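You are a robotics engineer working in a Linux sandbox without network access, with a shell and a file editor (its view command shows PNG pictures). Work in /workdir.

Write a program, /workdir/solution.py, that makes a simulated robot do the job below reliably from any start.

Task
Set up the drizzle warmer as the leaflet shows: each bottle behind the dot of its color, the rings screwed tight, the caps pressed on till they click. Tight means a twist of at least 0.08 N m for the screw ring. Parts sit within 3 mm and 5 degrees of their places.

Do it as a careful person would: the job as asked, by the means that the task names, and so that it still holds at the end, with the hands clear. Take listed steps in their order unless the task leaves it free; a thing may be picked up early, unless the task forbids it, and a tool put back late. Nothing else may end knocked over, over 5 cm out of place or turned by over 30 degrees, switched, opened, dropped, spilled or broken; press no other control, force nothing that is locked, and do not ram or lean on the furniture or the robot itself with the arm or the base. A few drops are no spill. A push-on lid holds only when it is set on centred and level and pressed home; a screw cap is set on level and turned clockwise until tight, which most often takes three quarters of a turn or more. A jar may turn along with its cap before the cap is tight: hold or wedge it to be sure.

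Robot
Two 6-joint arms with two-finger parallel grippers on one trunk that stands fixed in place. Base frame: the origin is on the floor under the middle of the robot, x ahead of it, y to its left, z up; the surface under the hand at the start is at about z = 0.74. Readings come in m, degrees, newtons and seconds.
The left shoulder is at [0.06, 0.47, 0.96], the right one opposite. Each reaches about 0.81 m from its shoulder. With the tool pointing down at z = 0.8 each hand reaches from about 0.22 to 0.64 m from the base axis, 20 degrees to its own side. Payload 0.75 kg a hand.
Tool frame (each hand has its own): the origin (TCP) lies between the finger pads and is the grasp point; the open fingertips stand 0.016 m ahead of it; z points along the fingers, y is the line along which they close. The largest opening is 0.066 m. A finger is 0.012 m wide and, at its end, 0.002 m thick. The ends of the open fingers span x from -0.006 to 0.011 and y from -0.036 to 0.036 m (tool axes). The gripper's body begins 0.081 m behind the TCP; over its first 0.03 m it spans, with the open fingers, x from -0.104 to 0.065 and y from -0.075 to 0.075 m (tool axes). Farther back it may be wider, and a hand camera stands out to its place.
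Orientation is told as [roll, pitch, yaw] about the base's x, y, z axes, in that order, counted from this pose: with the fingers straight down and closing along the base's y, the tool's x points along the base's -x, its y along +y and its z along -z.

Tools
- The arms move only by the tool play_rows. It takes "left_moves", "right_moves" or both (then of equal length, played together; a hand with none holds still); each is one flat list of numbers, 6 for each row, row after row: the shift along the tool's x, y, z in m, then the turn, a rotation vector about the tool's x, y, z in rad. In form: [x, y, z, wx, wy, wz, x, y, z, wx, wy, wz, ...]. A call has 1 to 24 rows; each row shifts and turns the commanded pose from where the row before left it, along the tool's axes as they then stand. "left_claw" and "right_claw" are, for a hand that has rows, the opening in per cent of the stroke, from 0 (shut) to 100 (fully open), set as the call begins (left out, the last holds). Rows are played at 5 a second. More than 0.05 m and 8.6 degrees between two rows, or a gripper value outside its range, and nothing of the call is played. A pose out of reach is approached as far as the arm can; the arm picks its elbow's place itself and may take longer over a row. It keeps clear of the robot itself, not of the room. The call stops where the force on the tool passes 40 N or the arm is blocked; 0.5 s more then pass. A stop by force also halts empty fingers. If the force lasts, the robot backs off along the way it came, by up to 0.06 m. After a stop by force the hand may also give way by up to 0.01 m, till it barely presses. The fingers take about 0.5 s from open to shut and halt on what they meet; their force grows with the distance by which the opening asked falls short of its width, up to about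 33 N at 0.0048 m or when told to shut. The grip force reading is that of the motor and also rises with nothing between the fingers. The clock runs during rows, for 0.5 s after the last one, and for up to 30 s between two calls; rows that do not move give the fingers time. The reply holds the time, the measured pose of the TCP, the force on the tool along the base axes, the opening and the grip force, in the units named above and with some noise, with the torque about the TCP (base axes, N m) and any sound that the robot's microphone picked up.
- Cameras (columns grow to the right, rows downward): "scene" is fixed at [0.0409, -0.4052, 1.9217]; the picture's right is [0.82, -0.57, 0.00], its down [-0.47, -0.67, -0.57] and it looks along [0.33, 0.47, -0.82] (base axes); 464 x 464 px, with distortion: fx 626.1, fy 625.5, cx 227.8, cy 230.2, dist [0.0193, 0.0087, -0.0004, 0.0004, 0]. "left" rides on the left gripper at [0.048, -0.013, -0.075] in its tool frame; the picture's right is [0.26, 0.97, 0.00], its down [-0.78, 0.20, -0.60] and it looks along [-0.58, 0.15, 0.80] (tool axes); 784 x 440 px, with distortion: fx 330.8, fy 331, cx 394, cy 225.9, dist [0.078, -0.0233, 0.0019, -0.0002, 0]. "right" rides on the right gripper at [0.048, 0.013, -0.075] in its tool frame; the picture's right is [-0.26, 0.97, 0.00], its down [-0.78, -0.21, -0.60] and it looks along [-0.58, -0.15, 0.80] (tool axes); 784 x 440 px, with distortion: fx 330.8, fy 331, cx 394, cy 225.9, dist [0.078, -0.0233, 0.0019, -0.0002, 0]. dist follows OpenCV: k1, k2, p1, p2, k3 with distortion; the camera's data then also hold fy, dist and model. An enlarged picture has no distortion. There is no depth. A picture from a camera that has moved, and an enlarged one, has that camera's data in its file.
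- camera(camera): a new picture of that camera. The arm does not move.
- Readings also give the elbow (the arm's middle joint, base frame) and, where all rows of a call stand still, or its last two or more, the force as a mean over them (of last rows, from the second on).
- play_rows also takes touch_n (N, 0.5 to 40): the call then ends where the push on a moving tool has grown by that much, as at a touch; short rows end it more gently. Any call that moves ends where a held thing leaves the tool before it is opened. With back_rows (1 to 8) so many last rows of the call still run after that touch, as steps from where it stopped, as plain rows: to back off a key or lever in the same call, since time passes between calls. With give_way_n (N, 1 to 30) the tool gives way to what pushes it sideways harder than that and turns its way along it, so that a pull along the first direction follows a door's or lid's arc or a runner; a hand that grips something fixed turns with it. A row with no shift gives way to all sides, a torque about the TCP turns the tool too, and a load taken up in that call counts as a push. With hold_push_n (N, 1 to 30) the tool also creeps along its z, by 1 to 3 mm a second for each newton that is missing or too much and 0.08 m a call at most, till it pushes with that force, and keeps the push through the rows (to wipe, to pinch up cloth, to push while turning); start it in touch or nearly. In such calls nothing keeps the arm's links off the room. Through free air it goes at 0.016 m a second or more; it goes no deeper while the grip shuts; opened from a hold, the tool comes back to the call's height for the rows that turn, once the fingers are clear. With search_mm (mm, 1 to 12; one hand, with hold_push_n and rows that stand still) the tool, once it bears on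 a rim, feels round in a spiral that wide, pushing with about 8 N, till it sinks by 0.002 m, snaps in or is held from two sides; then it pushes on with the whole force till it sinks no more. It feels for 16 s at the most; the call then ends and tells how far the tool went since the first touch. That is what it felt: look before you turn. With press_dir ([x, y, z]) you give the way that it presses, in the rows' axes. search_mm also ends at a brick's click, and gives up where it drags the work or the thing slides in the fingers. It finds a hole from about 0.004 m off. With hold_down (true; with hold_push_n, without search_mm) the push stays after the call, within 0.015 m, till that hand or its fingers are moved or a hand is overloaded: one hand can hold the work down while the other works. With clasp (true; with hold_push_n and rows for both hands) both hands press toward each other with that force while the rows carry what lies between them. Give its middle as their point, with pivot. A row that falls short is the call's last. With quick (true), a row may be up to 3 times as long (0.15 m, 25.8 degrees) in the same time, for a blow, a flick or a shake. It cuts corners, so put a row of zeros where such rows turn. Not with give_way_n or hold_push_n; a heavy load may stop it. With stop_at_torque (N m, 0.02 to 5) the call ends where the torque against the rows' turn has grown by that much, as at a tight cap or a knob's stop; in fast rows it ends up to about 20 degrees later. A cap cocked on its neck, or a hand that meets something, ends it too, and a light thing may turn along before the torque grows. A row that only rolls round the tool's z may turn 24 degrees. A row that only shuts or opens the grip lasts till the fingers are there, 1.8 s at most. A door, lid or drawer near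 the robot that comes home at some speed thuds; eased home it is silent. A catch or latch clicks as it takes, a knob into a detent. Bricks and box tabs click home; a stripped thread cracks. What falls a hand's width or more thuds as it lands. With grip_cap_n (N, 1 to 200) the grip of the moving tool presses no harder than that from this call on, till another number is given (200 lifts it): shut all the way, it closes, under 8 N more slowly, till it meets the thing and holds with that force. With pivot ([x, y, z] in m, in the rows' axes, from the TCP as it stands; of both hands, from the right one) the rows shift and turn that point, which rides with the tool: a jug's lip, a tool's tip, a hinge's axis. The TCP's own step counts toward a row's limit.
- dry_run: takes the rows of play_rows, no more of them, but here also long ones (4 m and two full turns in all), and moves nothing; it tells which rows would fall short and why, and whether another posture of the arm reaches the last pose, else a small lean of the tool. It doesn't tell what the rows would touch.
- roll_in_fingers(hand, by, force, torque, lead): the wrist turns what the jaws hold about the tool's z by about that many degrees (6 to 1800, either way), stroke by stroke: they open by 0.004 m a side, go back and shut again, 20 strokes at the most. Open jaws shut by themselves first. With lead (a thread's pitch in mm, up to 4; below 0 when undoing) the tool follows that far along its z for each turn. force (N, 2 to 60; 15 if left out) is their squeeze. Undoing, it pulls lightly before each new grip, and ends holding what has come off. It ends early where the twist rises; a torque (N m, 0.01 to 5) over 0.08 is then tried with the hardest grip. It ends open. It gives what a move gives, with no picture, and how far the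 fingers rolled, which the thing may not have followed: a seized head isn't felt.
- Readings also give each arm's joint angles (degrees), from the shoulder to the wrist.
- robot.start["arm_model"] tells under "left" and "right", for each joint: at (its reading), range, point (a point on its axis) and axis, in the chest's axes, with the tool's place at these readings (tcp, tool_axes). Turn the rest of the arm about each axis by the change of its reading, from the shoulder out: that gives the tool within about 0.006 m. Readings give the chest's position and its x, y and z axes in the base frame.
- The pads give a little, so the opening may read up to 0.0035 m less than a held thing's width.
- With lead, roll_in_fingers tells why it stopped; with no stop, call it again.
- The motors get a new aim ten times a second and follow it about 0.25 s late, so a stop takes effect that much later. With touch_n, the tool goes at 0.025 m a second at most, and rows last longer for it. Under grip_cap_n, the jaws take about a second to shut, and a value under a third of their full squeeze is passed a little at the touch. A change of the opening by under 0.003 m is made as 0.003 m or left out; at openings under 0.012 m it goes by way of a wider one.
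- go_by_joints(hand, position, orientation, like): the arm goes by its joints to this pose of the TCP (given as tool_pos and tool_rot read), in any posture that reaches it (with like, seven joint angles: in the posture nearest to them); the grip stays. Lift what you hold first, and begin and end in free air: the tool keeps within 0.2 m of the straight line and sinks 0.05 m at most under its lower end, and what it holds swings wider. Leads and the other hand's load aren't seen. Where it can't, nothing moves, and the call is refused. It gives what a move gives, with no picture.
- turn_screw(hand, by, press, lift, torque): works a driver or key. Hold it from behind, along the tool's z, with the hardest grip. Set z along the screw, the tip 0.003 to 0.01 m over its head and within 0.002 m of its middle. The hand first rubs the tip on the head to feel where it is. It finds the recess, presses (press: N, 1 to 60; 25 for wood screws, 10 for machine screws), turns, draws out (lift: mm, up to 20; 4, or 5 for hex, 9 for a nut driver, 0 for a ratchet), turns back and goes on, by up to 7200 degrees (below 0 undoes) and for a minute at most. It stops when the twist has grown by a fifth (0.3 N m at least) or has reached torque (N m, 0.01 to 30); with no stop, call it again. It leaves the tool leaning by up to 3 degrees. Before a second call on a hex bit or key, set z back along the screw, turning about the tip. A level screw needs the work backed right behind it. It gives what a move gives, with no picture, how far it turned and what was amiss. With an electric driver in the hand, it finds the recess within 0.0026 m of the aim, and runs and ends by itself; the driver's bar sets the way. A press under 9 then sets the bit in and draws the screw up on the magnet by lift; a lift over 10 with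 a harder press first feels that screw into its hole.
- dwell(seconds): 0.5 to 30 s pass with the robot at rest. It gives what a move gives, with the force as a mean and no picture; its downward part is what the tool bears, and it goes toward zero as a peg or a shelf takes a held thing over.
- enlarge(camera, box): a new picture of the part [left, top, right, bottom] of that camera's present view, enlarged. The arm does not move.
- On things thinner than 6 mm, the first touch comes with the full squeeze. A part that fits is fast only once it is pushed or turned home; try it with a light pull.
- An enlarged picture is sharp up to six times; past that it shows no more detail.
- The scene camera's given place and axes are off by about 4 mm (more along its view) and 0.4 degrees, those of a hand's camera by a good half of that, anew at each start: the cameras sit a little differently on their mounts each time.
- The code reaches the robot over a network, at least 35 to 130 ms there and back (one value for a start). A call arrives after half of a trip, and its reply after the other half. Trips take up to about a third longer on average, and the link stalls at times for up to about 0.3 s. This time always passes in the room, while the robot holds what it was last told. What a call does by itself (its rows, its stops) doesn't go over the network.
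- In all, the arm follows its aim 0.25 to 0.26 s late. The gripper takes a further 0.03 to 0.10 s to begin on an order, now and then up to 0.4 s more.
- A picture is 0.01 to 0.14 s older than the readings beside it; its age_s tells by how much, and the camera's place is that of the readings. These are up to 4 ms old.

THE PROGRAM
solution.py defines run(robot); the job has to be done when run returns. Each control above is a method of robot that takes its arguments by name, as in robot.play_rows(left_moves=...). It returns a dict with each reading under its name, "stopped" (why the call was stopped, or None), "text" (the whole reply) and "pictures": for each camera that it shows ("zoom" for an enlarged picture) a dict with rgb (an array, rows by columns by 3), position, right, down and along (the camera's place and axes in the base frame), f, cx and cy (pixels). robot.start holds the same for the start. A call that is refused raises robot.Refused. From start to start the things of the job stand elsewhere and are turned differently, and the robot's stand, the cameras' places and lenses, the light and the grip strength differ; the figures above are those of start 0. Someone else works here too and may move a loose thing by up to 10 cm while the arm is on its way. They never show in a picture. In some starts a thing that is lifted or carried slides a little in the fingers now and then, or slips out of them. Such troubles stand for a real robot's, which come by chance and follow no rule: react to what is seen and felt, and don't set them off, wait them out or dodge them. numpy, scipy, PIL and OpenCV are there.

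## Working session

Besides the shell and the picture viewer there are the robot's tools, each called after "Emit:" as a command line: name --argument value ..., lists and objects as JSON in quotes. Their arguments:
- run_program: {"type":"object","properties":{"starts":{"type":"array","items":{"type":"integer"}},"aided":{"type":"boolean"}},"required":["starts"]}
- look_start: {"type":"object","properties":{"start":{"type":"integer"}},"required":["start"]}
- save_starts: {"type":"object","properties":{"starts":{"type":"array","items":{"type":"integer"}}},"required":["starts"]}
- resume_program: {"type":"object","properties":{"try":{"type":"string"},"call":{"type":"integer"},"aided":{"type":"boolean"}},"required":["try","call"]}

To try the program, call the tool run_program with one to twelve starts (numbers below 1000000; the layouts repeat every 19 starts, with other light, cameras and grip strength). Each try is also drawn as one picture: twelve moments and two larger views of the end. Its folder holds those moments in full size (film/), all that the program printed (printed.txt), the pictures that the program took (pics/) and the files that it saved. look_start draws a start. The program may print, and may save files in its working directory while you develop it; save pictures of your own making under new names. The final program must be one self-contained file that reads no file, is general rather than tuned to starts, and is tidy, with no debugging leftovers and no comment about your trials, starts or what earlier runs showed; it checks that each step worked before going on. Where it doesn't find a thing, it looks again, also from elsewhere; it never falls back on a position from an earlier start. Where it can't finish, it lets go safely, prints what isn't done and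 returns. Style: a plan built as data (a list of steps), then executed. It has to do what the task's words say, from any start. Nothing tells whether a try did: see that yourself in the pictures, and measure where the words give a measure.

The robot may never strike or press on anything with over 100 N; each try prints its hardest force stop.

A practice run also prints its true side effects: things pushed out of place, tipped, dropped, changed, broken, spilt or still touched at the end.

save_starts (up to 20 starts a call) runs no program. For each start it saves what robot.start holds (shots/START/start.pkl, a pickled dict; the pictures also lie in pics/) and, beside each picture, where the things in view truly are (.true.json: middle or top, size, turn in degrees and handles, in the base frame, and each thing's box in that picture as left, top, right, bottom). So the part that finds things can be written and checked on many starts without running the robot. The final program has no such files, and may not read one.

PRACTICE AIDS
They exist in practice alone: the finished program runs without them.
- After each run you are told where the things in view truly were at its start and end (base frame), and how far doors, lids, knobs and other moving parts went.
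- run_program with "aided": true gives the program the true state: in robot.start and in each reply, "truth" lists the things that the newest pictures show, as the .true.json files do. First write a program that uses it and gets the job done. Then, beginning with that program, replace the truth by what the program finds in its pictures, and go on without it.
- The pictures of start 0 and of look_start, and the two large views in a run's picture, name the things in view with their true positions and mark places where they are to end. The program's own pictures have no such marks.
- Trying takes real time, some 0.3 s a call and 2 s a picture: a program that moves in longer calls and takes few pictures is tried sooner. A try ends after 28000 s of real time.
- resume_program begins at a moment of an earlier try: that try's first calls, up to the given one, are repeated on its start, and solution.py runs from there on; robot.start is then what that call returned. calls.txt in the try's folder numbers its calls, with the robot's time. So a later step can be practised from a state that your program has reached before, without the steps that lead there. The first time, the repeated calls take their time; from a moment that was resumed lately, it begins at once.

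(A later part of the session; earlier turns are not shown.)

```bash
cd /workdir && ls && wc -l src/*.py && cat src/70_job.py
```

```text
__pycache__
build.sh
exp
pics
runs
shots
solution.py
src
start0
tmp
    28 src/00_head.py
    84 src/10_geom.py
    76 src/20_kin.py
    95 src/25_view.py
   257 src/26_shape.py
   162 src/27_parts.py
   303 src/30_arm.py
   162 src/40_calib.py
   109 src/45_map.py
   252 src/46_find.py
    92 src/50_terrain.py
    96 src/55_route.py
   344 src/60_world.py
   165 src/65_handling.py
   518 src/70_job.py
    56 src/90_run.py
  2799 total
# ---------------------------------------------------------------------------------------------
# The steps of the job
# ---------------------------------------------------------------------------------------------

SEATS = {"cover": [(0, COVER_SEAT)], "bottle": [(x, BOTTLE_SEAT) for x in SLOT_X],
         "cap": [(x, BOTTLE_SEAT + CAP_SEAT) for x in SLOT_X], "ring": [(x, BOTTLE_SEAT + RING_SEAT) for x in SLOT_X]}
LINER_TOP, NECK_TOP, NOZZLE_TOP = LINER_SEAT + 46 * MM, BOTTLE.height, NOZZLE_SEAT + NOZZLE.height
PROBE_MOUTH = flat(PROBE_HOLE[0] * MM, PROBE_HOLE[1] * MM, WARMER_TOP)
NECK, SPOUT = Shape(*BOTTLE.lofts[1:]), Shape(*NOZZLE.lofts[1:])
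MOUTH = Shape(Loft([(20, 8), (50, 8)], at=PROBE_HOLE), WARMER.lofts[2])
# Where to aim, in mm along and across the hand, when an insertion has missed.
FEELING_ROUND = [(0, 0), (0, 0), (1.2, 0), (-1.2, 0), (0, 1.2)]
PECKS = [[(0, 0), (2.5, 0), (-2.5, 0)], [(0, 2.2), (0, -2.2), (0, 0)], [(5, 0), (-5, 0), (2.5, 2.5)],
         [(-2.5, -2.5), (2.5, -2.5), (-2.5, 2.5)]]
# How far a boxy part is pushed into its first corner (mm, along and across), try by try.
CORNER_PUSHES = [(1.2, 2), (2.2, 2.5), (1.2, 2), (0.4, 3), (3, 2)]
BOTTLE_PUSHES = [(1.5, 1.5), (1.5, 1.5), (2.5, 2.5), (0.7, 0.7)]
RING_GRIP, SNUG, TIGHT = 17, 0.066, 0.11
SWING_STEP, SLOW_STEP, BOTTLE_PLAY = np.array([5, 3, 7]) * DEG
LOOSE_TURNING, FULL_TURNING, MOST_TURNING = np.array([850, 1150, 2000]) * DEG


def raised(pose, height):
    return pose @ frame(Z * height)


def hover(world, arm, pose):
    """Holds the part above a pose, so that the camera sees past it to what lies there."""
    tool = arm.load.tool_for(pose)
    step = -tool[:3, :3] @ [18 * MM, 0, 30 * MM]
    world.travel(arm, shifted(tool, np.r_[step[:2], max(step[2], 28 * MM)]))


def tip_in(arm, rim, half, tilts, way, push, deep, end):
    """Brings a boxy part into (way 1) or over (way -1) a rim: one corner first, then the rest.

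    `rim` is the part's pose with its foot level with the rim; the other arguments are in mm and degrees.
    At the end of the arm's reach the part keeps some of its tilt.
    """
    load, sides = arm.load, np.sign((arm.shoulder - rim[:3, 3]) @ rim[:3, :2])
    corner = np.r_[sides * half, 0] * MM
    pitch, roll = rim[:3, 1] * sides[0] * tilts[0] * DEG, -rim[:3, 0] * sides[1] * tilts[1] * DEG

    def tool(spin, toward_corner, height):
        step = np.r_[sides * way * toward_corner, height] * MM
        return load.tool_for(shifted(swung(rim, apply(rim, corner), spin), rim[:3, :3] @ step))

    top = tool(pitch + roll, -3, 16)
    level = next((spin for spin in np.outer(np.arange(6) / 10, roll)
                  if arm.readings_for(tool(spin, 0, -end))[1] < SHOULDER_STOP), 0.6 * roll)
    arm.settle(tool(pitch + roll, -3, 3), top, apply(load.hold, corner), MM)
    arm.drop(tool(pitch + roll, -3, -deep), top)
    arm.through([tool(spin, np.array(push), -deep) for spin in (pitch + roll, roll, level)])
    arm.through([tool(level, 0, -end)], 4 * MM)


def set_on(arm, pose, deep, aim):
    """Lowers a round part onto a pose, off it by `aim`, and `deep` beyond it."""
    forward = -unit(arm.here[:3, 0] * [1, 1, 0])
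    goal = shifted(arm.load.tool_for(pose), np.dot(aim, [forward, np.cross(Z, forward)]) * MM)
    top = shifted(goal, Z * 14 * MM)
    arm.settle(shifted(goal, Z * 3 * MM), top, arm.load.hold[:3, 3])
    arm.drop(shifted(goal, -Z * deep), top)


def press_home(arm, goal):
    """Presses straight down, harder and harder; returns whether a click was heard."""
    for _ in range(13):
        miss = difference(goal, arm.here)
        free = arm.play([nudged(arm.aim, np.r_[0.7 * miss[:2], -3 * MM, 0.5 * miss[3:]])])
        clicked = any("heard" in line and ("snap" in line or "click" in line) for line in arm.reply["text"].splitlines())
        if clicked or not free or miss[2] > 4 * MM:
            break
    return clicked


def sunk(turned):
    """How far a ring has gone down its thread after being turned that far."""
    return np.minimum(turned / FULL_TURNING, 1) * (RING_START - RING_SEAT)


def short_of(arm, seat):
    """How far the held part is above its seat."""
    return arm.load.thing.pose[2, 3] - seat[2, 3]


def seated(arm, seat, slack=2.5 * MM):
    """Whether the held part has come down to its seat without giving way between the fingers."""
    if short_of(arm, seat) < slack:
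        with contextlib.suppress(Setback):
            check_hold(arm)
    thing = arm.load.thing
    return short_of(arm, seat) < slack and lean_of(thing.pose) < min((slack + MM) / thing.kind.shape.radius, 6 * DEG)


def check_seat(thing, fit):
    """Counts a part as loose again unless the fit shows it upright on its seat."""
    shape = thing.kind.shape
    rise = apply(fit.pose - thing.pose, shape.surface[:, [0]] * X)[:, 2]
    thing.lost = fit.support < SEEN * thing.kind.sure
    if thing.lost or abs(rise).max() > (4 if shape.long else 3) * MM or lean_of(fit.pose) > 5 * DEG:
        thing.pose, thing.placed, thing.lost = fit.pose, False, thing.lost or shape.long
        raise Setback(f"the {thing.kind.name} does not sit as it should")


class Job:
    def __init__(self, robot):
        self.world = World(robot)
        self.stacks = [{} for _ in SLOT_X]
        self.turned = [0.0 for _ in SLOT_X]

    def one(self, name):
        thing = self.world.all(name)[0]
        if thing.lost:
            self.world.find_again(thing)
        return thing

    def loose(self, name):
        return [thing for thing in self.world.all(name) if not thing.placed]

    def solids(self, but=()):
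        """What may hide some of the warmer and its contents."""
        held = [arm.load.thing for arm in self.world.arms if arm.load]
        return [thing.solid for thing in self.world.things
                if (thing.placed and thing.kind.name != "liner" or thing in held) and thing not in but]

    def finish(self, arm, seat, slot=None):
        """Lets go of a part that has reached its seat."""
        thing = arm.load.thing
        let_go(arm)
        thing.pose, thing.placed = seat, True
        if slot is not None:
            self.stacks[slot][thing.kind.name] = thing
        return thing

    # -- looking

    def survey(self):
        world = self.world
        views = world.photograph()
        world.take_stock(views)
        for kind in KINDS.values():
            world.things += [Thing(kind, flat(0.4, 0.2, TABLE), 0) for _ in range(kind.count - len(world.all(kind.name)))]
        world.things = [thing for thing in world.things if len(thing.kind.holds) or thing.kind.name == "warmer"
                        or thing.support > thing.kind.sure]
        for thing in sorted(world.things, key=lambda thing: -thing.support):
            if thing.support < thing.kind.sure or thing.kind.name == "cap" and lean_of(thing.pose) > 45 * DEG:
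                world.find_again(thing)
        world.match_colours(views)

    def sight(self, thing, view):
        """Fits the warmer or its cover to a view; returns whether it is where it was."""
        fit = Fit(thing.kind.shape, thing.pose, [view], on_table(thing, 1.5), self.solids([thing]))
        if fit.support > 0.8 * thing.kind.sure:
            self.world.relocate(thing, fit.pose)
        return fit.support > 0.8 * thing.kind.sure

    def sight_from_beside(self, arm, name, pose, offset):
        """Holds the part beside the pose that it is to come to, and looks at it and at what it goes onto."""
        world, thing = self.world, self.one(name)
        hiders = self.solids([thing, arm.load.thing])
        for goal in world.stand_offs(arm, pose, offset, thing, hiders)[:5:2]:
            world.travel(arm, goal)
            view = arm.look()
            check_hold(arm, view if arm.load.thing.kind.shape.long else None)
            if self.sight(thing, view):
                return thing.pose
        self.one("warmer").lost = True
        raise Setback(f"the {name} is not where it was")

    def sight_top(self, slot, view):
        """Finds the top of a bottle, or of the nozzle on it, and returns the bottle's pose."""
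        stack = self.stacks[slot]
        own = stack.get("nozzle", stack["bottle"])
        shape = SPOUT if "ring" in stack else NOZZLE if "nozzle" in stack else NECK
        fit = Fit(shape, own.pose, [view], freedoms((1.5, 1.5, 0.2)), self.solids([own, stack["bottle"]]))
        if fit.support < SEEN * own.kind.sure:
            self.one("warmer").lost = True
            raise Setback(f"the top of bottle {slot + 1} is not where it was")
        step = (fit.pose - own.pose)[:3, 3] * [1, 1, 0]
        for thing in stack.values():
            thing.pose = shifted(thing.pose, step)
        return stack["bottle"].pose

    def aim_at_top(self, arm, slot, level):
        """Looks at the held part and the bottle's top in one picture; returns the bottle's pose."""
        over = raised(self.stacks[slot]["bottle"].pose, level)
        hover(self.world, arm, over)
        view = arm.look(np.vstack([arm.load.thing.points, over[:3, 3] - Z * 15 * MM]), 16 * MM)
        check_hold(arm, view)
        return self.sight_top(slot, view)

    def look_over(self, slot):
        """Looks at a bottle from three sides; returns the fit of every part of its stack, and its yaw."""
        world, stack = self.world, self.stacks[slot]
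        bottle, solids = stack["bottle"], self.solids(stack.values()) + [self.one("warmer").solid]
        views = world.examine(apply(bottle.pose, Z * (RING_SEAT + 8 * MM)), 0.04, 3, world.arms[:1])
        fits = {}
        for name, thing in stack.items():
            freedom = freedoms((1.5, 1.5, 1), (0.5, 0.5, 4)) if thing is bottle else freedoms((1.5, 1.5, 3), (2, 2, 0))
            others = solids + [other.solid for other in stack.values() if other is not thing]
            fits[name] = Fit(thing.kind.shape, thing.pose, views, freedom, others)
            if thing is bottle:
                singles = [Fit(BOTTLE, fits[name].pose, [view], freedoms((0.6, 0.6, 0.6), (0, 0, 3)), others) for view in views]
        yaws = [wrap(yaw_of(fit.pose) - yaw_of(self.one("cover").pose), np.pi / 2) for fit in (fits["bottle"], *singles)]
        return fits, float(np.median(yaws))

    # -- liner, cover and bottles

    def aim_at_warmer(self, arm, level):
        """Looks at the held part and the warmer from beside it, then brings the part over it."""
        warmer = self.sight_from_beside(arm, "warmer", raised(self.one("warmer").pose, level), np.array([-0.11, 0, 0.08]))
        self.world.travel(arm, shifted(arm.load.tool_for(raised(warmer, level)), Z * 0.035))
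        return warmer

    def leave_in_well(self, arm, seat):
        """Lets go of the liner or the cover and looks whether it has stayed level on its seat."""
        thing = self.finish(arm, seat)
        freedom = freedoms((1, 1, 2), (0.5, 1.5, 0.3), seat[:3, :3])
        check_seat(thing, Fit(thing.kind.shape, seat, [arm.look()], freedom))

    def put_liner(self):
        world = self.world
        above_seat = raised(self.one("warmer").pose, LINER_SEAT + 12 * MM)
        arm = bring(world, world.all("liner"), above_seat, 0.04, world.all("warmer"))
        for push in CORNER_PUSHES:
            warmer = self.aim_at_warmer(arm, WARMER_TOP)
            rim, seat = raised(warmer, WARMER_TOP), raised(warmer, LINER_SEAT)
            tip_in(arm, rim, (115, 25), (2.5, 10), 1, push, 5, 12)
            tips = apply(arm.load.tool_for(seat), [FINGERTIP + side * Y * STROKE / 2 for side in (1, -1)])
            early = max(TABLE + WARMER_TOP + 2 * MM - tips[:, 2].min(), 0)
            if short_of(arm, rim) < -4 * MM:
                arm.lower(arm.load.tool_for(raised(seat, early or -2 * MM)), arm.load.hold[:3, 3], 6 * MM, 8 * MM)
            if seated(arm, seat, early + 2.5 * MM):
                self.leave_in_well(arm, seat)
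                return
            arm.lift(0.05)
        raise Setback("the liner does not go into the well")

    def put_cover(self):
        world = self.world
        arm = bring(world, world.all("cover"), raised(self.one("warmer").pose, COVER_SEAT), 0.03, world.all("liner"))
        for push in CORNER_PUSHES:
            warmer = self.aim_at_warmer(arm, LINER_TOP)
            seat = raised(warmer, COVER_SEAT)
            tip_in(arm, raised(warmer, LINER_TOP), (116, 26), (2, 9), -1, push, 5, 7)
            arm.lower(arm.load.tool_for(raised(seat, -4 * MM)), arm.load.hold[:3, 3], 6 * MM, 8 * MM)
            if seated(arm, seat, 2 * MM):
                self.leave_in_well(arm, seat)
                return
            arm.lift(0.03)
        raise Setback("the cover does not go onto the liner")

    def bottle_seat(self, slot):
        return self.one("cover").pose @ flat(SLOT_X[slot] * MM, 0, BOTTLE_SEAT - COVER_SEAT)

    def clear_parts(self, *coming):
        """Brings forward the small parts that could not be reached once the `coming` ones are in place."""
        world, warmer = self.world, self.one("warmer").pose
        later = [Thing(KINDS[name], warmer @ flat(x * MM, 0, level)) for name in coming for x, level in SEATS[name]]
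        world.find_lost()
        for name in ("nozzle", "ring", "cap", "thermometer"):
            for thing in self.loose(name):
                move = world.clearing_move(thing, later)
                if move and np.isfinite(move.cost):
                    take(world, move)
                    set_down(world, move.arm)

    def put_bottle(self, slot):
        world = self.world
        self.one("warmer")
        bottles = [bottle for bottle in world.all("bottle") if bottle.slot == slot]
        arm = bring(world, bottles, self.bottle_seat(slot), 0.06)
        depth = COVER_SEAT + COVER.height - BOTTLE_SEAT
        for push in BOTTLE_PUSHES:
            self.sight_from_beside(arm, "cover", raised(self.bottle_seat(slot), depth), Z * 0.03)
            seat = self.bottle_seat(slot)
            world.travel(arm, arm.load.tool_for(raised(seat, depth + 0.028)))
            tip_in(arm, raised(seat, depth), (18, 18), (7, 7), 1, push, 4, 12)
            if short_of(arm, seat) < depth - 7 * MM:
                arm.lower(arm.load.tool_for(raised(seat, 4 * MM)), arm.load.hold[:3, 3], 14 * MM, 10 * MM)
            arm.lower(arm.load.tool_for(raised(seat, -2 * MM)), arm.load.hold[:3, 3], 6 * MM, 6 * MM)
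            if short_of(arm, seat) < 2.5 * MM:
                self.finish(arm, seat, slot)
                return
            arm.lift(0.03)
        raise Setback(f"bottle {slot + 1} does not go into its hole")

    # -- nozzles, rings and caps

    def bring_to_bottle(self, name, slot, level):
        """Takes up a loose part for a bottle; one that sits badly on that bottle comes first."""
        self.one("warmer")
        stack = self.stacks[slot]
        parts = [stack.pop(name)] if name in stack else self.loose(name)
        return bring(self.world, parts, raised(stack["bottle"].pose, level), 0.045, list(stack.values()))

    def put_nozzle(self, slot):
        arm = self.bring_to_bottle("nozzle", slot, NOZZLE_SEAT)
        for aim in FEELING_ROUND:
            bottle = self.aim_at_top(arm, slot, NECK_TOP)
            seat = raised(bottle, NOZZLE_SEAT)
            set_on(arm, raised(bottle, NECK_TOP), 7 * MM, aim)
            if short_of(arm, seat) < 4.5 * MM:
                arm.slide(-Z * 4 * MM)
            if seated(arm, seat, 4 * MM):
                check_seat(self.finish(arm, seat, slot), self.look_over(slot)[0]["nozzle"])
                return
            arm.lift(0.02)
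        raise Setback(f"no nozzle goes onto bottle {slot + 1}")

    def put_ring(self, slot):
        stack, back = self.stacks[slot], BOTTLE_PLAY
        if "ring" not in stack:
            self.lay_ring(slot)
        for _ in range(3):
            self.screw_ring(slot, back)
            fits, yaw = self.look_over(slot)
            if fits["ring"].pose[2, 3] > stack["ring"].pose[2, 3] + 2.2 * MM:
                raise Setback(f"the ring of bottle {slot + 1} has stuck on its way down")
            if abs(yaw) < 3.5 * DEG:
                return
            back = np.clip(back - 0.8 * yaw, 0.4 * BOTTLE_PLAY, 1.6 * BOTTLE_PLAY)
        print(f"Bottle {slot + 1} may not stand quite square in its hole.")

    def lay_ring(self, slot):
        arm = self.bring_to_bottle("ring", slot, RING_START)
        for aim in FEELING_ROUND:
            bottle = self.aim_at_top(arm, slot, NOZZLE_TOP)
            seat = raised(bottle, RING_START)
            set_on(arm, raised(bottle, NOZZLE_TOP), 28 * MM, aim)
            arm.lower(arm.load.tool_for(raised(seat, -2 * MM)), arm.load.hold[:3, 3], 4 * MM, 3 * MM)
            if short_of(arm, seat) < 2.5 * MM:
                self.finish(arm, seat, slot)
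                return
            arm.lift(0.045)
        raise Setback(f"no ring goes onto bottle {slot + 1}")

    def swing(self, slot):
        """Tool poses round a bottle's ring, in clockwise order, at the least pitch that leaves room to turn."""
        arm, stack = self.world.arms[0], self.stacks[slot]
        centre = apply(stack["bottle"].pose, Z * (RING_START + RING.height / 2))
        terrain = self.world.terrain(list(stack.values()))
        yaws = heading(centre - arm.shoulder) - np.arange(-30, 31) * SWING_STEP
        options = []
        for pitch in np.arange(0, 46, PITCH_STEP) * DEG:
            poses = np.array([hand_pose(centre, yaw, pitch) for yaw in yaws])
            poses = poses @ frame(-(FINGERTIP - 4 * MM * Z) if pitch else -(FINGERTIP - 5 * MM * Z) * Z)
            runs, _ = ndimage.label(pose_costs(arm, poses, opening_for(2 * RING.radius), terrain, Z * 0.02) < 6 + 3 * pitch)
            if runs.any():
                longest = poses[runs == np.bincount(runs[runs > 0]).argmax()]
                options.append((min(len(longest), 24) - pitch / DEG / 3, longest))
        if not options:
            raise Setback(f"the hand cannot turn round bottle {slot + 1}")
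        return max(options, key=lambda option: option[0])[1]

    def reach_ring(self, slot):
        """Brings the open fingers down round a ring; returns the swing that begins there."""
        arm, stack = self.world.arms[0], self.stacks[slot]
        arm.grip(opening_for(2 * RING.radius))
        self.one("warmer")
        poses = self.swing(slot)
        self.world.travel(arm, shifted(poses[0], Z * 0.07))
        before = stack["bottle"].pose
        step = (self.sight_top(slot, arm.look(stack["nozzle"].points, 14 * MM)) - before)[:3, 3]
        first = shifted(poses[0], step - Z * sunk(self.turned[slot]))
        arm.settle(first, shifted(first, Z * 0.02), FINGERTIP, 0.8 * MM)
        arm.rest()
        return [shifted(pose, step) for pose in poses]

    def turn_through(self, poses, step=ROW_SPIN, **options):
        """Turns the hand round a ring; returns False if the turn was cut short."""
        arm = self.world.arms[0]
        if poses[0][2, 2] < -0.999:
            arm.spin(sum(wrap(yaw_of(a) - yaw_of(b)) for a, b in zip([arm.here, *poses], poses)), step, **options)
        else:
            arm.follow([arm.readings_for(pose) for pose in poses], **options)
        return not arm.reply["stopped"]

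    def turn_by(self, slot, angle, **options):
        """Turns the hand slowly about a bottle's axis."""
        arm, axis = self.world.arms[0], self.stacks[slot]["bottle"].middle
        shares = np.linspace(0, 1, int(abs(angle) / SLOW_STEP) + 2)[1:]
        return self.turn_through([swung(arm.here, axis, Z * angle * share) for share in shares], SLOW_STEP, **options)

    def hold_ring(self, slot):
        arm = self.world.arms[0]
        arm.grip(0, RING_GRIP * np.clip(1 + (self.turned[slot] - FULL_TURNING) / (2 * np.pi), 1, 2), rows=6)
        if abs(arm.opening - 2 * RING.radius) > 4 * MM:
            raise Setback(f"the fingers did not close on the ring of bottle {slot + 1}")

    def release_ring(self):
        self.world.arms[0].grip(opening_for(2 * RING.radius), rows=2)

    def stroke(self, slot, poses, idle, proving):
        """Turns the held ring through some poses; returns False as soon as it resists."""
        arm = self.world.arms[0]
        for first in range(0, len(poses), 14):
            late = self.turned[slot] + first * SWING_STEP > LOOSE_TURNING
            free = self.turn_through(poses[first:first + 14], SLOW_STEP if late or proving else 15 * DEG,
                                     stop_at_torque=SNUG if late and not proving else TIGHT)
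            if not free or arm.twist > idle + TIGHT:
                arm.rest()
                return False
        return True

    def screw_ring(self, slot, back):
        """Turns a ring until it resists two strokes running; the bottle, dragged along, is then turned back."""
        arm, stack = self.world.arms[0], self.stacks[slot]
        poses = self.reach_ring(slot)
        self.turn_by(slot, -SWING_STEP)
        idle, resisted, most = arm.twist, False, self.turned[slot] + MOST_TURNING
        while self.turned[slot] < most:
            depths = sunk(self.turned[slot] + np.arange(len(poses)) * SWING_STEP)
            path = [shifted(pose, -Z * depth) for pose, depth in zip(poses, depths)]
            for tolerance in (0.8 * MM, 1.5 * MM):
                if norm(arm.miss(path[1], FINGERTIP)) > tolerance:
                    arm.slide(0.7 * arm.miss(path[1], FINGERTIP))
            self.hold_ring(slot)
            if not resisted:
                arm.slide(-Z * (depths[-1] - depths[0]), [1])
            free = self.stroke(slot, path[2:10] if resisted else path[2:], idle, resisted)
            reached = int(np.argmin([abs(wrap(yaw_of(pose) - yaw_of(arm.here))) for pose in poses]))
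            self.release_ring()
            if resisted and not free:
                self.hold_ring(slot)
                self.turn_by(slot, back)
                self.release_ring()
                arm.lift(0.065)
                stack["ring"].pose = raised(stack["bottle"].pose, RING_SEAT)
                return
            self.turn_through([shifted(pose, -Z * depths[reached]) for pose in poses[max(reached, 2):0:-1]])
            self.turned[slot] += max((reached - 1) * SWING_STEP, 20 * DEG)
            resisted = not free
        raise Setback(f"the ring of bottle {slot + 1} does not come tight")

    def put_cap(self, slot):
        """The click tells that a cap is on. Without one it is pushed from above, and its height is measured."""
        stack = self.stacks[slot]
        if "cap" not in stack and self.lay_cap(slot):
            return
        cap = stack["cap"]
        for pushed in (False, True):
            fit = self.look_over(slot)[0]["cap"]
            if fit.support < SEEN * cap.kind.sure:
                del stack["cap"]
                check_seat(cap, fit)
            if pushed and fit.pose[2, 3] < cap.pose[2, 3] + 1.2 * MM or self.push_cap(slot, fit.pose):
                return
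        raise Setback(f"the cap of bottle {slot + 1} does not click")

    def lay_cap(self, slot):
        """Sets a cap on a nozzle and presses it down; returns whether it has clicked."""
        arm = self.bring_to_bottle("cap", slot, CAP_SEAT)
        for aim in FEELING_ROUND:
            bottle = self.aim_at_top(arm, slot, NOZZLE_TOP)
            seat = raised(bottle, CAP_SEAT)
            set_on(arm, raised(bottle, NOZZLE_TOP), 5 * MM, aim)
            if short_of(arm, raised(bottle, NOZZLE_TOP)) < -2 * MM:
                clicked = press_home(arm, arm.load.tool_for(seat))
                self.finish(arm, seat, slot)
                return clicked
            arm.lift(0.02)
        raise Setback(f"no cap goes onto bottle {slot + 1}")

    def push_cap(self, slot, pose):
        """Pushes on a cap with the shut fingers; returns whether it has clicked."""
        arm, poses = self.world.arms[0], self.swing(slot)
        goal = poses[len(poses) // 2]
        goal = shifted(goal, apply(pose, Z * CAP.height) - apply(goal, FINGERTIP))
        top = shifted(goal, Z * 15 * MM)
        self.world.travel(arm, shifted(goal, Z * 30 * MM))
        arm.grip(0, rows=3)
        arm.settle(shifted(goal, Z * 5 * MM), top, FINGERTIP, MM)
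        arm.drop(goal, top)
        clicked = press_home(arm, goal)
        arm.rest()
        arm.lift(30 * MM)
        return clicked

    # -- thermometer

    def aim_at_hole(self, arm):
        """Looks at the held thermometer and at its hole; returns the pose of the hole's mouth."""
        warmer = self.sight_from_beside(arm, "warmer", self.one("warmer").pose @ PROBE_MOUTH, Z * 0.02)
        view = arm.look((warmer @ PROBE_MOUTH)[:3, 3], 20 * MM)
        fit = Fit(MOUTH, warmer, [view], freedoms((1, 1, 0.2)), self.solids())
        mouth = (fit.pose if fit.support > 0.6 else warmer) @ PROBE_MOUTH
        self.world.travel(arm, arm.load.tool_for(raised(mouth, 0.02)))
        return mouth

    def put_thermometer(self):
        """Where the hand has no room to take it all the way down, the stem slides the last bit by itself."""
        world, depth, probes = self.world, WARMER_TOP - PROBE_SEAT, self.world.all("thermometer")
        for early in np.array([0, 8, 16]) * MM:
            goal = raised(self.one("warmer").pose @ PROBE_MOUTH, early - depth)
            if Choices(world.arms, probes[0].kind, goal, world.terrain(probes), 0.045 - early).cost.min() < 8:
                break
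        arm = bring(world, probes, goal, 0.045 - early)
        for aims in PECKS:
            mouth = self.aim_at_hole(arm)
            seat = raised(mouth, -depth)
            for aim in aims:
                set_on(arm, mouth, 6 * MM, aim)
                if short_of(arm, mouth) < -2.2 * MM:
                    arm.lower(arm.load.tool_for(raised(seat, early or -3 * MM)), arm.load.hold[:3, 3], 6 * MM, 6 * MM)
                    break
                arm.lift(0.012)
                check_hold(arm)
            if seated(arm, seat, early + 2.5 * MM):
                probe = self.finish(arm, seat)
                views = world.examine(probe.middle + Z * 0.02, 0.04)
                check_seat(probe, Fit(PROBE, seat, views, freedoms((1, 1, 3), (2, 2, 0)), self.solids([probe])))
                return
            arm.lift(0.02 - short_of(arm, mouth))
        raise Setback("the thermometer does not go into its hole")
```

```bash
cd /workdir && cat src/90_run.py && cat src/30_arm.py
```

```text
# ---------------------------------------------------------------------------------------------
# The plan, in the leaflet's order
# ---------------------------------------------------------------------------------------------

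Step = collections.namedtuple("Step", "title action arguments", defaults=[()])
SLOTS = range(len(SLOT_X))
PLAN = [
    Step("look over the table", Job.survey),
    Step("parts behind the warmer to the front", Job.clear_parts, ("cover",)),
    Step("liner into the well", Job.put_liner),
    Step("cover onto the liner", Job.put_cover),
    Step("parts behind the bottles to the front", Job.clear_parts, ("bottle", "ring", "cap")),
    *[Step(f"bottle behind dot {slot + 1}", Job.put_bottle, (slot,)) for slot in SLOTS],
    *[Step(f"nozzle onto bottle {slot + 1}", Job.put_nozzle, (slot,)) for slot in SLOTS],
    *[Step(f"ring screwed tight on bottle {slot + 1}", Job.put_ring, (slot,)) for slot in SLOTS],
    *[Step(f"cap pressed onto bottle {slot + 1}", Job.put_cap, (slot,)) for slot in SLOTS],
    Step("thermometer into its hole", Job.put_thermometer),
]
ATTEMPTS = 6


def attempt(job, step):
    """Tries a step once; after any mishap the hands are freed for whatever comes next."""
    try:
        step.action(job, *step.arguments)
        return True
    except Exception as mishap:
        print(f"{step.title}: {mishap}")
    for anywhere in (False, False, True, True):
        try:
            free_hands(job.world, anywhere)
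            break
        except Exception as mishap:
            print(f"freeing the hands: {mishap}")
    return False


def work_off(job, plan):
    """Like steps may wait for each other, but the next sort waits for them all. Returns what is undone."""
    undone = list(plan)
    for _, steps in itertools.groupby(plan, key=lambda step: step.action):
        steps = list(steps)
        for step in steps * ATTEMPTS:
            if step in undone and attempt(job, step):
                undone.remove(step)
        if any(step in undone for step in steps):
            break
    return undone


def run(robot):
    job = Job(robot)
    undone = work_off(job, PLAN)
    for arm in job.world.arms:
        job.world.park(arm)
    print("Not done: " + "; ".join(step.title for step in undone) if undone else "The warmer is set up.")
# ---------------------------------------------------------------------------------------------
# One arm: calibrated pose, motion with friction compensation, gripper and camera
# ---------------------------------------------------------------------------------------------

ROW_SHIFT, ROW_TURN, ROW_SPIN, MAX_ROWS = 0.048, 8.3 * DEG, 23 * DEG, 24
CAMERA_PLACE = np.array([0.048, -0.013, -0.075])
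# Six joint offsets, four sags per unit of torque, then shift and turn of the camera and of the arm's foot.
ERROR_SPREAD = np.r_[[3 * DEG] * 6, np.array([0.02, 0.05, 0.1, 0.1]) * DEG,
                     [3 * MM] * 3, [0.3 * DEG] * 3, [2 * MM] * 3, [0.2 * DEG] * 3]
# A joint rests short of its aim by: a bias, a share of its load, and friction without and with load.
LAG_GUESS = np.array([[0, 0, 0.17, 0], [0, -0.11, 0.1, 0.08], [0, -0.09, 0.15, 0.06],
                      [0, 0, 0.1, 0], [0, 0, 0.15, 0], [0, 0, 0.15, 0]]) * DEG
LAG_SPREAD = np.array([0.1, 0.04, 0.1, 0.03]) * DEG
LAG_NOISE = 0.12 * DEG
DROP_BIAS = np.array([0, -0.15, -0.15, 0, 0, 0]) * DEG
BLOCKED, ASTRAY = 4 * MM, 20 * MM
RUN_UP = np.array([0, 1.6, 2.2, 0, 1.2, 0]) * DEG
RUN_UP_HEIGHT, SHOULDER_SHARE = 10 * MM, 0.75


class Lag:
    """How far each joint rests short of its aim; learnt from the arm's own moves."""

    def __init__(self, linkage, bias=np.zeros(6)):
        self.linkage, self.fit = linkage, LAG_GUESS + np.outer(bias, [1, 0, 0, 0])
        self.normal, self.moment = np.tile(np.diag(LAG_SPREAD ** -2.0), (6, 1, 1)), self.fit * LAG_SPREAD ** -2.0

    def terms(self, q, ways):
        load = self.linkage.gravity(q)
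        return np.c_[np.ones(6), load, ways, ways * abs(load)]

    def __call__(self, q, ways):
        return (self.terms(q, ways) * self.fit).sum(1)

    def learn(self, q, ways, lag):
        terms = self.terms(q, ways)
        for j in np.nonzero((ways != 0) & (abs(lag - self(q, ways)) < DEG))[0]:
            self.normal[j] += np.outer(terms[j], terms[j]) / LAG_NOISE ** 2
            self.moment[j] += terms[j] * lag[j] / LAG_NOISE ** 2
            self.fit[j] = np.linalg.solve(self.normal[j], self.moment[j])


class Arm(Linkage):
    def __init__(self, robot, side):
        start, model = robot.start, robot.start["arm_model"][side]
        super().__init__(np.array(start["chest position"]).round(3) + model["point"][1])
        self.robot, self.side = robot, side
        self.mirror = mirror = 1 if side == "left" else -1
        self.signs = np.array([-mirror, 1, 1, -mirror, 1, -mirror])
        self.errors, self.finger_sights, self.table_tint = np.zeros(len(ERROR_SPREAD)), [], None
        self.load, self.parked, self.shunned = None, False, []
        self.read(start)
        self.aim = self.pose(self.q)
        picture = start["pictures"][side]
        axes = np.array([picture[k] for k in ("right", "down", "along")]).T
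        self.mount = frame(CAMERA_PLACE * [1, mirror, 1], turn(rotvec(self.aim[:3, :3].T @ axes)))
        self.picture_size = np.array(picture["rgb"].shape[1::-1])
        self.lens = View(picture, self)
        self.lag, self.drop_lag, self.trim = Lag(self), Lag(self, DROP_BIAS), np.zeros(6)

    # -- state

    def read(self, reply):
        """Takes in a reply; the rounded joint and tool readings are merged into one posture."""
        self.reply = reply
        q = np.delete(reply[f"{self.side}_joint angles"], 2) * self.signs * DEG
        axes = Rotation.from_euler("xyz", reply[f"{self.side}_tool_rot"], degrees=True).as_matrix()
        miss = difference(frame(reply[f"{self.side}_tool_pos"], axes @ DOWN), self.pose(q))
        weights = np.array([1 / (0.1 * MM)] * 3 + [1 / (0.1 * DEG)] * 3)
        slope = self.jacobian(q) * weights[:, None]
        self.q = q + np.linalg.solve(slope.T @ slope + np.eye(6) / (0.1 * DEG) ** 2, slope.T @ (miss * weights))
        self.opening = reply[f"{self.side}_width"]

    def joint_errors(self, q, errors):
        return errors[:6] + np.r_[0, errors[6:10], 0] * self.gravity(q)

    def stand(self, errors):
        return shifted(swung(np.eye(4), self.shoulder, errors[19:]), errors[16:19])

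    def tool_pose(self, q, errors):
        return self.stand(errors) @ self.pose(q + self.joint_errors(q, errors))

    def camera_pose(self, q, errors):
        return self.tool_pose(q, errors) @ nudged(self.mount, errors[10:16])

    def sight_fingers(self, views):
        """Notes where the edges of the open fingers show; this pins the camera to the tool."""
        fits = [Fit(FINGERTIPS, v.tool, [v], freedoms((3, 3, 3), (0.2, 0.2, 0.2), v.tool[:3, :3])) for v in views]
        places = np.array([apply(inverse(fit.pose), view.eye) for fit, view in zip(fits, views)])
        for fit, place in zip(fits, places):
            if fit.support > 0.6 and norm(place - np.median(places, axis=0)) < 0.6 * MM:
                outline = fit.outlines[0]
                gaps, clear = outline.nearest_edges(2)
                weights = (clear > 0.7) * (abs(gaps) < 0.8) / (0.2 * np.sqrt(len(gaps)))
                self.finger_sights.append((apply(inverse(fit.pose), outline.points),
                                           outline.normals * weights[:, None],
                                           outline.spots + gaps[:, None] * outline.normals))

    def fingertip_misses(self, errors):
        into_camera = inverse(nudged(self.mount, errors[10:16]))
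        return np.concatenate([[0]] + [((self.lens.pixels(apply(into_camera, points)) - spots) * normals).sum(1)
                                       for points, normals, spots in self.finger_sights])

    @property
    def here(self):
        """The tool's true pose."""
        return self.tool_pose(self.q, self.errors)

    @property
    def twist(self):
        """The torque about the tool's z axis."""
        return abs(np.array(self.reply[f"{self.side}_wrist_torque"]) @ self.here[:3, 2])

    def readings_for(self, pose):
        q = self.joints(inverse(self.stand(self.errors)) @ pose)
        return q - self.joint_errors(q, self.errors)

    # -- motion

    def take_reply(self, reply):
        """Takes in the reply to a move; returns False if the move was cut short."""
        self.read(reply)
        if reply["stopped"]:
            self.aim = self.pose(self.q)
        if self.load:
            self.load.follow(self)
        return not reply["stopped"]

    def play(self, aims, **options):
        """Sends the motors through these aims, one row each; returns False if the call was cut short."""
        rows, last = [], self.aim
        for pose in aims:
            twist = difference(pose, last)
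            parts = int(max(norm(twist[:3]) / ROW_SHIFT, norm(twist[3:]) / ROW_TURN)) + 1
            for _ in range(parts):
                rows.append(np.r_[twist[:3] @ last[:3, :3], twist[3:] @ last[:3, :3]] / parts)
                last = nudged(last, twist / parts)
        self.aim = last
        for part in np.array_split(np.array(rows).round(7), -(-len(rows) // MAX_ROWS)):
            if not self.take_reply(self.robot.play_rows(**{f"{self.side}_moves": part.ravel().tolist()}, **options)):
                return False
        return True

    def spin(self, angle, step=ROW_SPIN, **options):
        """Turns the tool about its own z axis; returns False if the call was cut short."""
        rows = min(int(abs(angle) / step) + 1, MAX_ROWS)
        self.aim = self.aim @ flat(0, 0, 0, angle)
        moves = [0, 0, 0, 0, 0, float(angle) / rows] * rows
        return self.take_reply(self.robot.play_rows(**{f"{self.side}_moves": moves}, **options))

    def jump(self, q):
        """Goes to a posture by the joints; afterwards the motors' aim is known exactly."""
        aim = self.pose(q)
        angles = Rotation.from_matrix(aim[:3, :3] @ DOWN).as_euler("xyz", degrees=True)
        try:
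            reply = self.robot.go_by_joints(hand=self.side, position=aim[:3, 3].tolist(), orientation=angles.tolist(),
                                            like=np.insert(q * self.signs / DEG, 2, 0).tolist())
        except self.robot.Refused:
            start = self.joints(self.aim)
            return self.play([self.pose(between) for between in
                              np.linspace(start, q, int(abs(q - start).max() / (5 * DEG)) + 2)[1:]])
        self.aim = aim
        return self.take_reply(reply)

    def go(self, q):
        """Goes to a posture by the joints, leading each by what its friction holds back."""
        return self.jump(q + self.lag(q, np.sign(q - self.q) * (RUN_UP > 0)))

    def rest(self):
        """Aims the motors at where the arm is, so that it presses on nothing."""
        self.jump(self.q + self.lag(self.q, np.zeros(6)))

    def follow(self, path, **options):
        """Follows a list of joint readings, each joint led by what its friction holds back."""
        aims, ways, anchor = [], np.zeros(6), self.q.copy()
        travel = np.ptp(np.vstack([self.q, path]), axis=0)
        for q in path:
            moved = (abs(q - anchor) > 0.03 * DEG) & (travel > 0.1 * DEG)
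            ways = np.where(moved, np.sign(q - anchor), ways)
            anchor = np.where(moved, q, anchor)
            aims.append(self.pose(q + self.lag(q, ways)))
        self.play(aims, **options)
        return ways

    def line(self, start, end, pace):
        """Joint readings along a straight move that starts and ends gently."""
        twist = difference(end, start)
        rows = int(max(norm(twist[:3]) / pace, norm(twist[3:]) / (5.5 * DEG)) * 1.3) + 3
        return [self.readings_for(nudged(start, twist * s)) for s in eased(rows)]

    def through(self, poses, pace=6 * MM, **options):
        """Goes through some poses at an even, slow pace."""
        path = []
        for last, pose in zip([self.here, *poses], poses):
            twist = difference(pose, last)
            rows = int(max(norm(twist[:3]) / pace, norm(twist[3:]) / (2.5 * DEG))) + 1
            path += [self.readings_for(nudged(last, twist * (k + 1) / rows)) for k in range(rows)]
        self.follow(path, **options)

    def lift(self, height):
        self.move(self.within_reach(shifted(self.here, Z * height)))

    def move(self, pose, pace=0.03):
        before = self.q
        ways = self.follow(self.line(self.here, pose, pace))
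        self.lag.learn(self.q, np.where(abs(self.q - before) > 2.5 * DEG, ways, 0), self.joints(self.aim) - self.q)

    def slide(self, step, shares=(0.6, 0.9, 1.0), **options):
        """Shifts the motors' aim without turning it."""
        return self.play([shifted(self.aim, step * share) for share in shares], **options)

    def miss(self, pose, point):
        """From where a point of the tool is to where `pose` puts it."""
        return apply(pose, point) - apply(self.here, point)

    def drop(self, pose, top):
        """Comes down from `top` in one brisk move, after a run-up that takes the slack out of the joints.

        The tool nods a little about what it holds, so that the shoulder, which sticks most, keeps moving.
        """
        goal, start = self.readings_for(pose), self.readings_for(top)
        slope = self.jacobian(start)
        lever = top[:3, :3] @ (self.load.hold[:3, 3] if self.load else FINGERTIP)
        sink, nod = np.linalg.solve(slope, np.c_[np.r_[-Z, 0, 0, 0], np.r_[np.cross(lever, slope[3:, 1]), slope[3:, 1]]]).T
        nod *= max(-SHOULDER_SHARE / slope[2, 1] - sink[1], 0) / max(nod[1], 0.5)
        start -= nod * min(top[2, 3] - pose[2, 3], 25 * MM)
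        ways = np.where(sink + nod < 0, -1, 1) * (RUN_UP > 0)
        back = -ways * RUN_UP
        back[1] += min((RUN_UP_HEIGHT - slope[2] @ back) / slope[2, 1], 0)
        lead = self.drop_lag(goal, ways) + self.trim
        if not any(self.jump(start + back + lead) and self.jump(start + lead) for _ in range(2)):
            raise Setback(f"the {self.side} arm has met something: {self.reply['stopped']}")
        self.jump(goal + lead)
        return ways

    def settle(self, pose, top, point=np.zeros(3), tolerance=0.6 * MM, afresh=True):
        """Drops onto a pose in free air, trimming the joints until a point of the tool lands right."""
        if afresh:
            self.trim = np.zeros(6)
        for gain in (0.9, 0.7, 0.5, 0.0):
            ways = self.drop(pose, top)
            miss = self.miss(pose, point)
            if not afresh and miss[2] < -BLOCKED:
                break
            if norm(miss) > ASTRAY or self.reply["stopped"]:
                raise Setback(f"the {self.side} arm does not get where it should")
            self.trim += gain * (self.readings_for(pose) - self.q) * (0.5 if norm(miss) < tolerance else 1)
            if miss[2] > -BLOCKED:
                self.trim += self.drop_lag(self.q, ways)
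                self.drop_lag.learn(self.q, ways, self.joints(self.aim) - self.q)
                self.trim -= self.drop_lag(self.q, ways)
            if norm(miss) < tolerance:
                break

    def lower(self, pose, point=np.zeros(3), press=4 * MM, stride=4 * MM):
        """Goes down to a pose, or until the aim is `press` farther than the tool; returns the height left."""
        owed = 0.0
        while True:
            miss = self.miss(pose, point)
            if miss[2] > -0.4 * MM or owed > press:
                return -miss[2]
            step = min(stride, max(-miss[2], 1 * MM))
            if not self.slide(np.r_[np.clip(miss[:2], -MM, MM) * (owed < press / 2), -step], (0.5, 1.0)):
                return -self.miss(pose, point)[2]
            owed = max(owed + step - (self.miss(pose, point)[2] - miss[2]), 0)

    def grip(self, opening, force=200, rows=1):
        self.play([self.aim] * rows, grip_cap_n=force,
                  **{f"{self.side}_claw": float(np.clip(100 * opening / STROKE, 0, 100))})

    # -- camera

    def view_from(self, tool):
        """The view that the camera would have with the tool at a pose, less its picture."""
        view = copy.copy(self.lens)
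        view.tool, view.pose, view.opening = tool, tool @ nudged(self.mount, self.errors[10:16]), self.opening
        return view

    def look(self, points=None, margin=0.0):
        """A picture, enlarged as far as it still shows these points with a margin round them.

        The arm is first given time to stop swinging.
        """
        self.take_reply(self.robot.dwell(seconds=0.5))
        if points is not None:
            local = apply(inverse(self.camera_pose(self.q, self.errors)), np.reshape(points, (-1, 3)))
            spots, border = self.lens.pixels(local), margin * self.lens.focal[0] / np.maximum(local[:, 2:], 0.05)
            low, high = (spots - border).min(0), (spots + border).max(0)
            half = self.picture_size / 2 * max(((high - low) / self.picture_size).max(), 1 / 5)
            if half[0] < 0.4 * self.picture_size[0]:
                middle = np.clip((low + high) / 2, half, self.picture_size - half)
                box = np.r_[middle - half, middle + half].round().astype(int).tolist()
                return View(self.robot.enlarge(camera=self.side, box=box)["pictures"]["zoom"], self)
        return View(self.robot.camera(camera=self.side)["pictures"][self.side], self)


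def eased(rows):
    """Shares of the way at the end of each row, slow over the first two and the last three rows."""
    index = np.arange(rows)
    speed = np.minimum(np.minimum((index + 1) / 2, ((rows - index) / 3) ** 1.5), 1)
    return np.cumsum(speed) / speed.sum()
```

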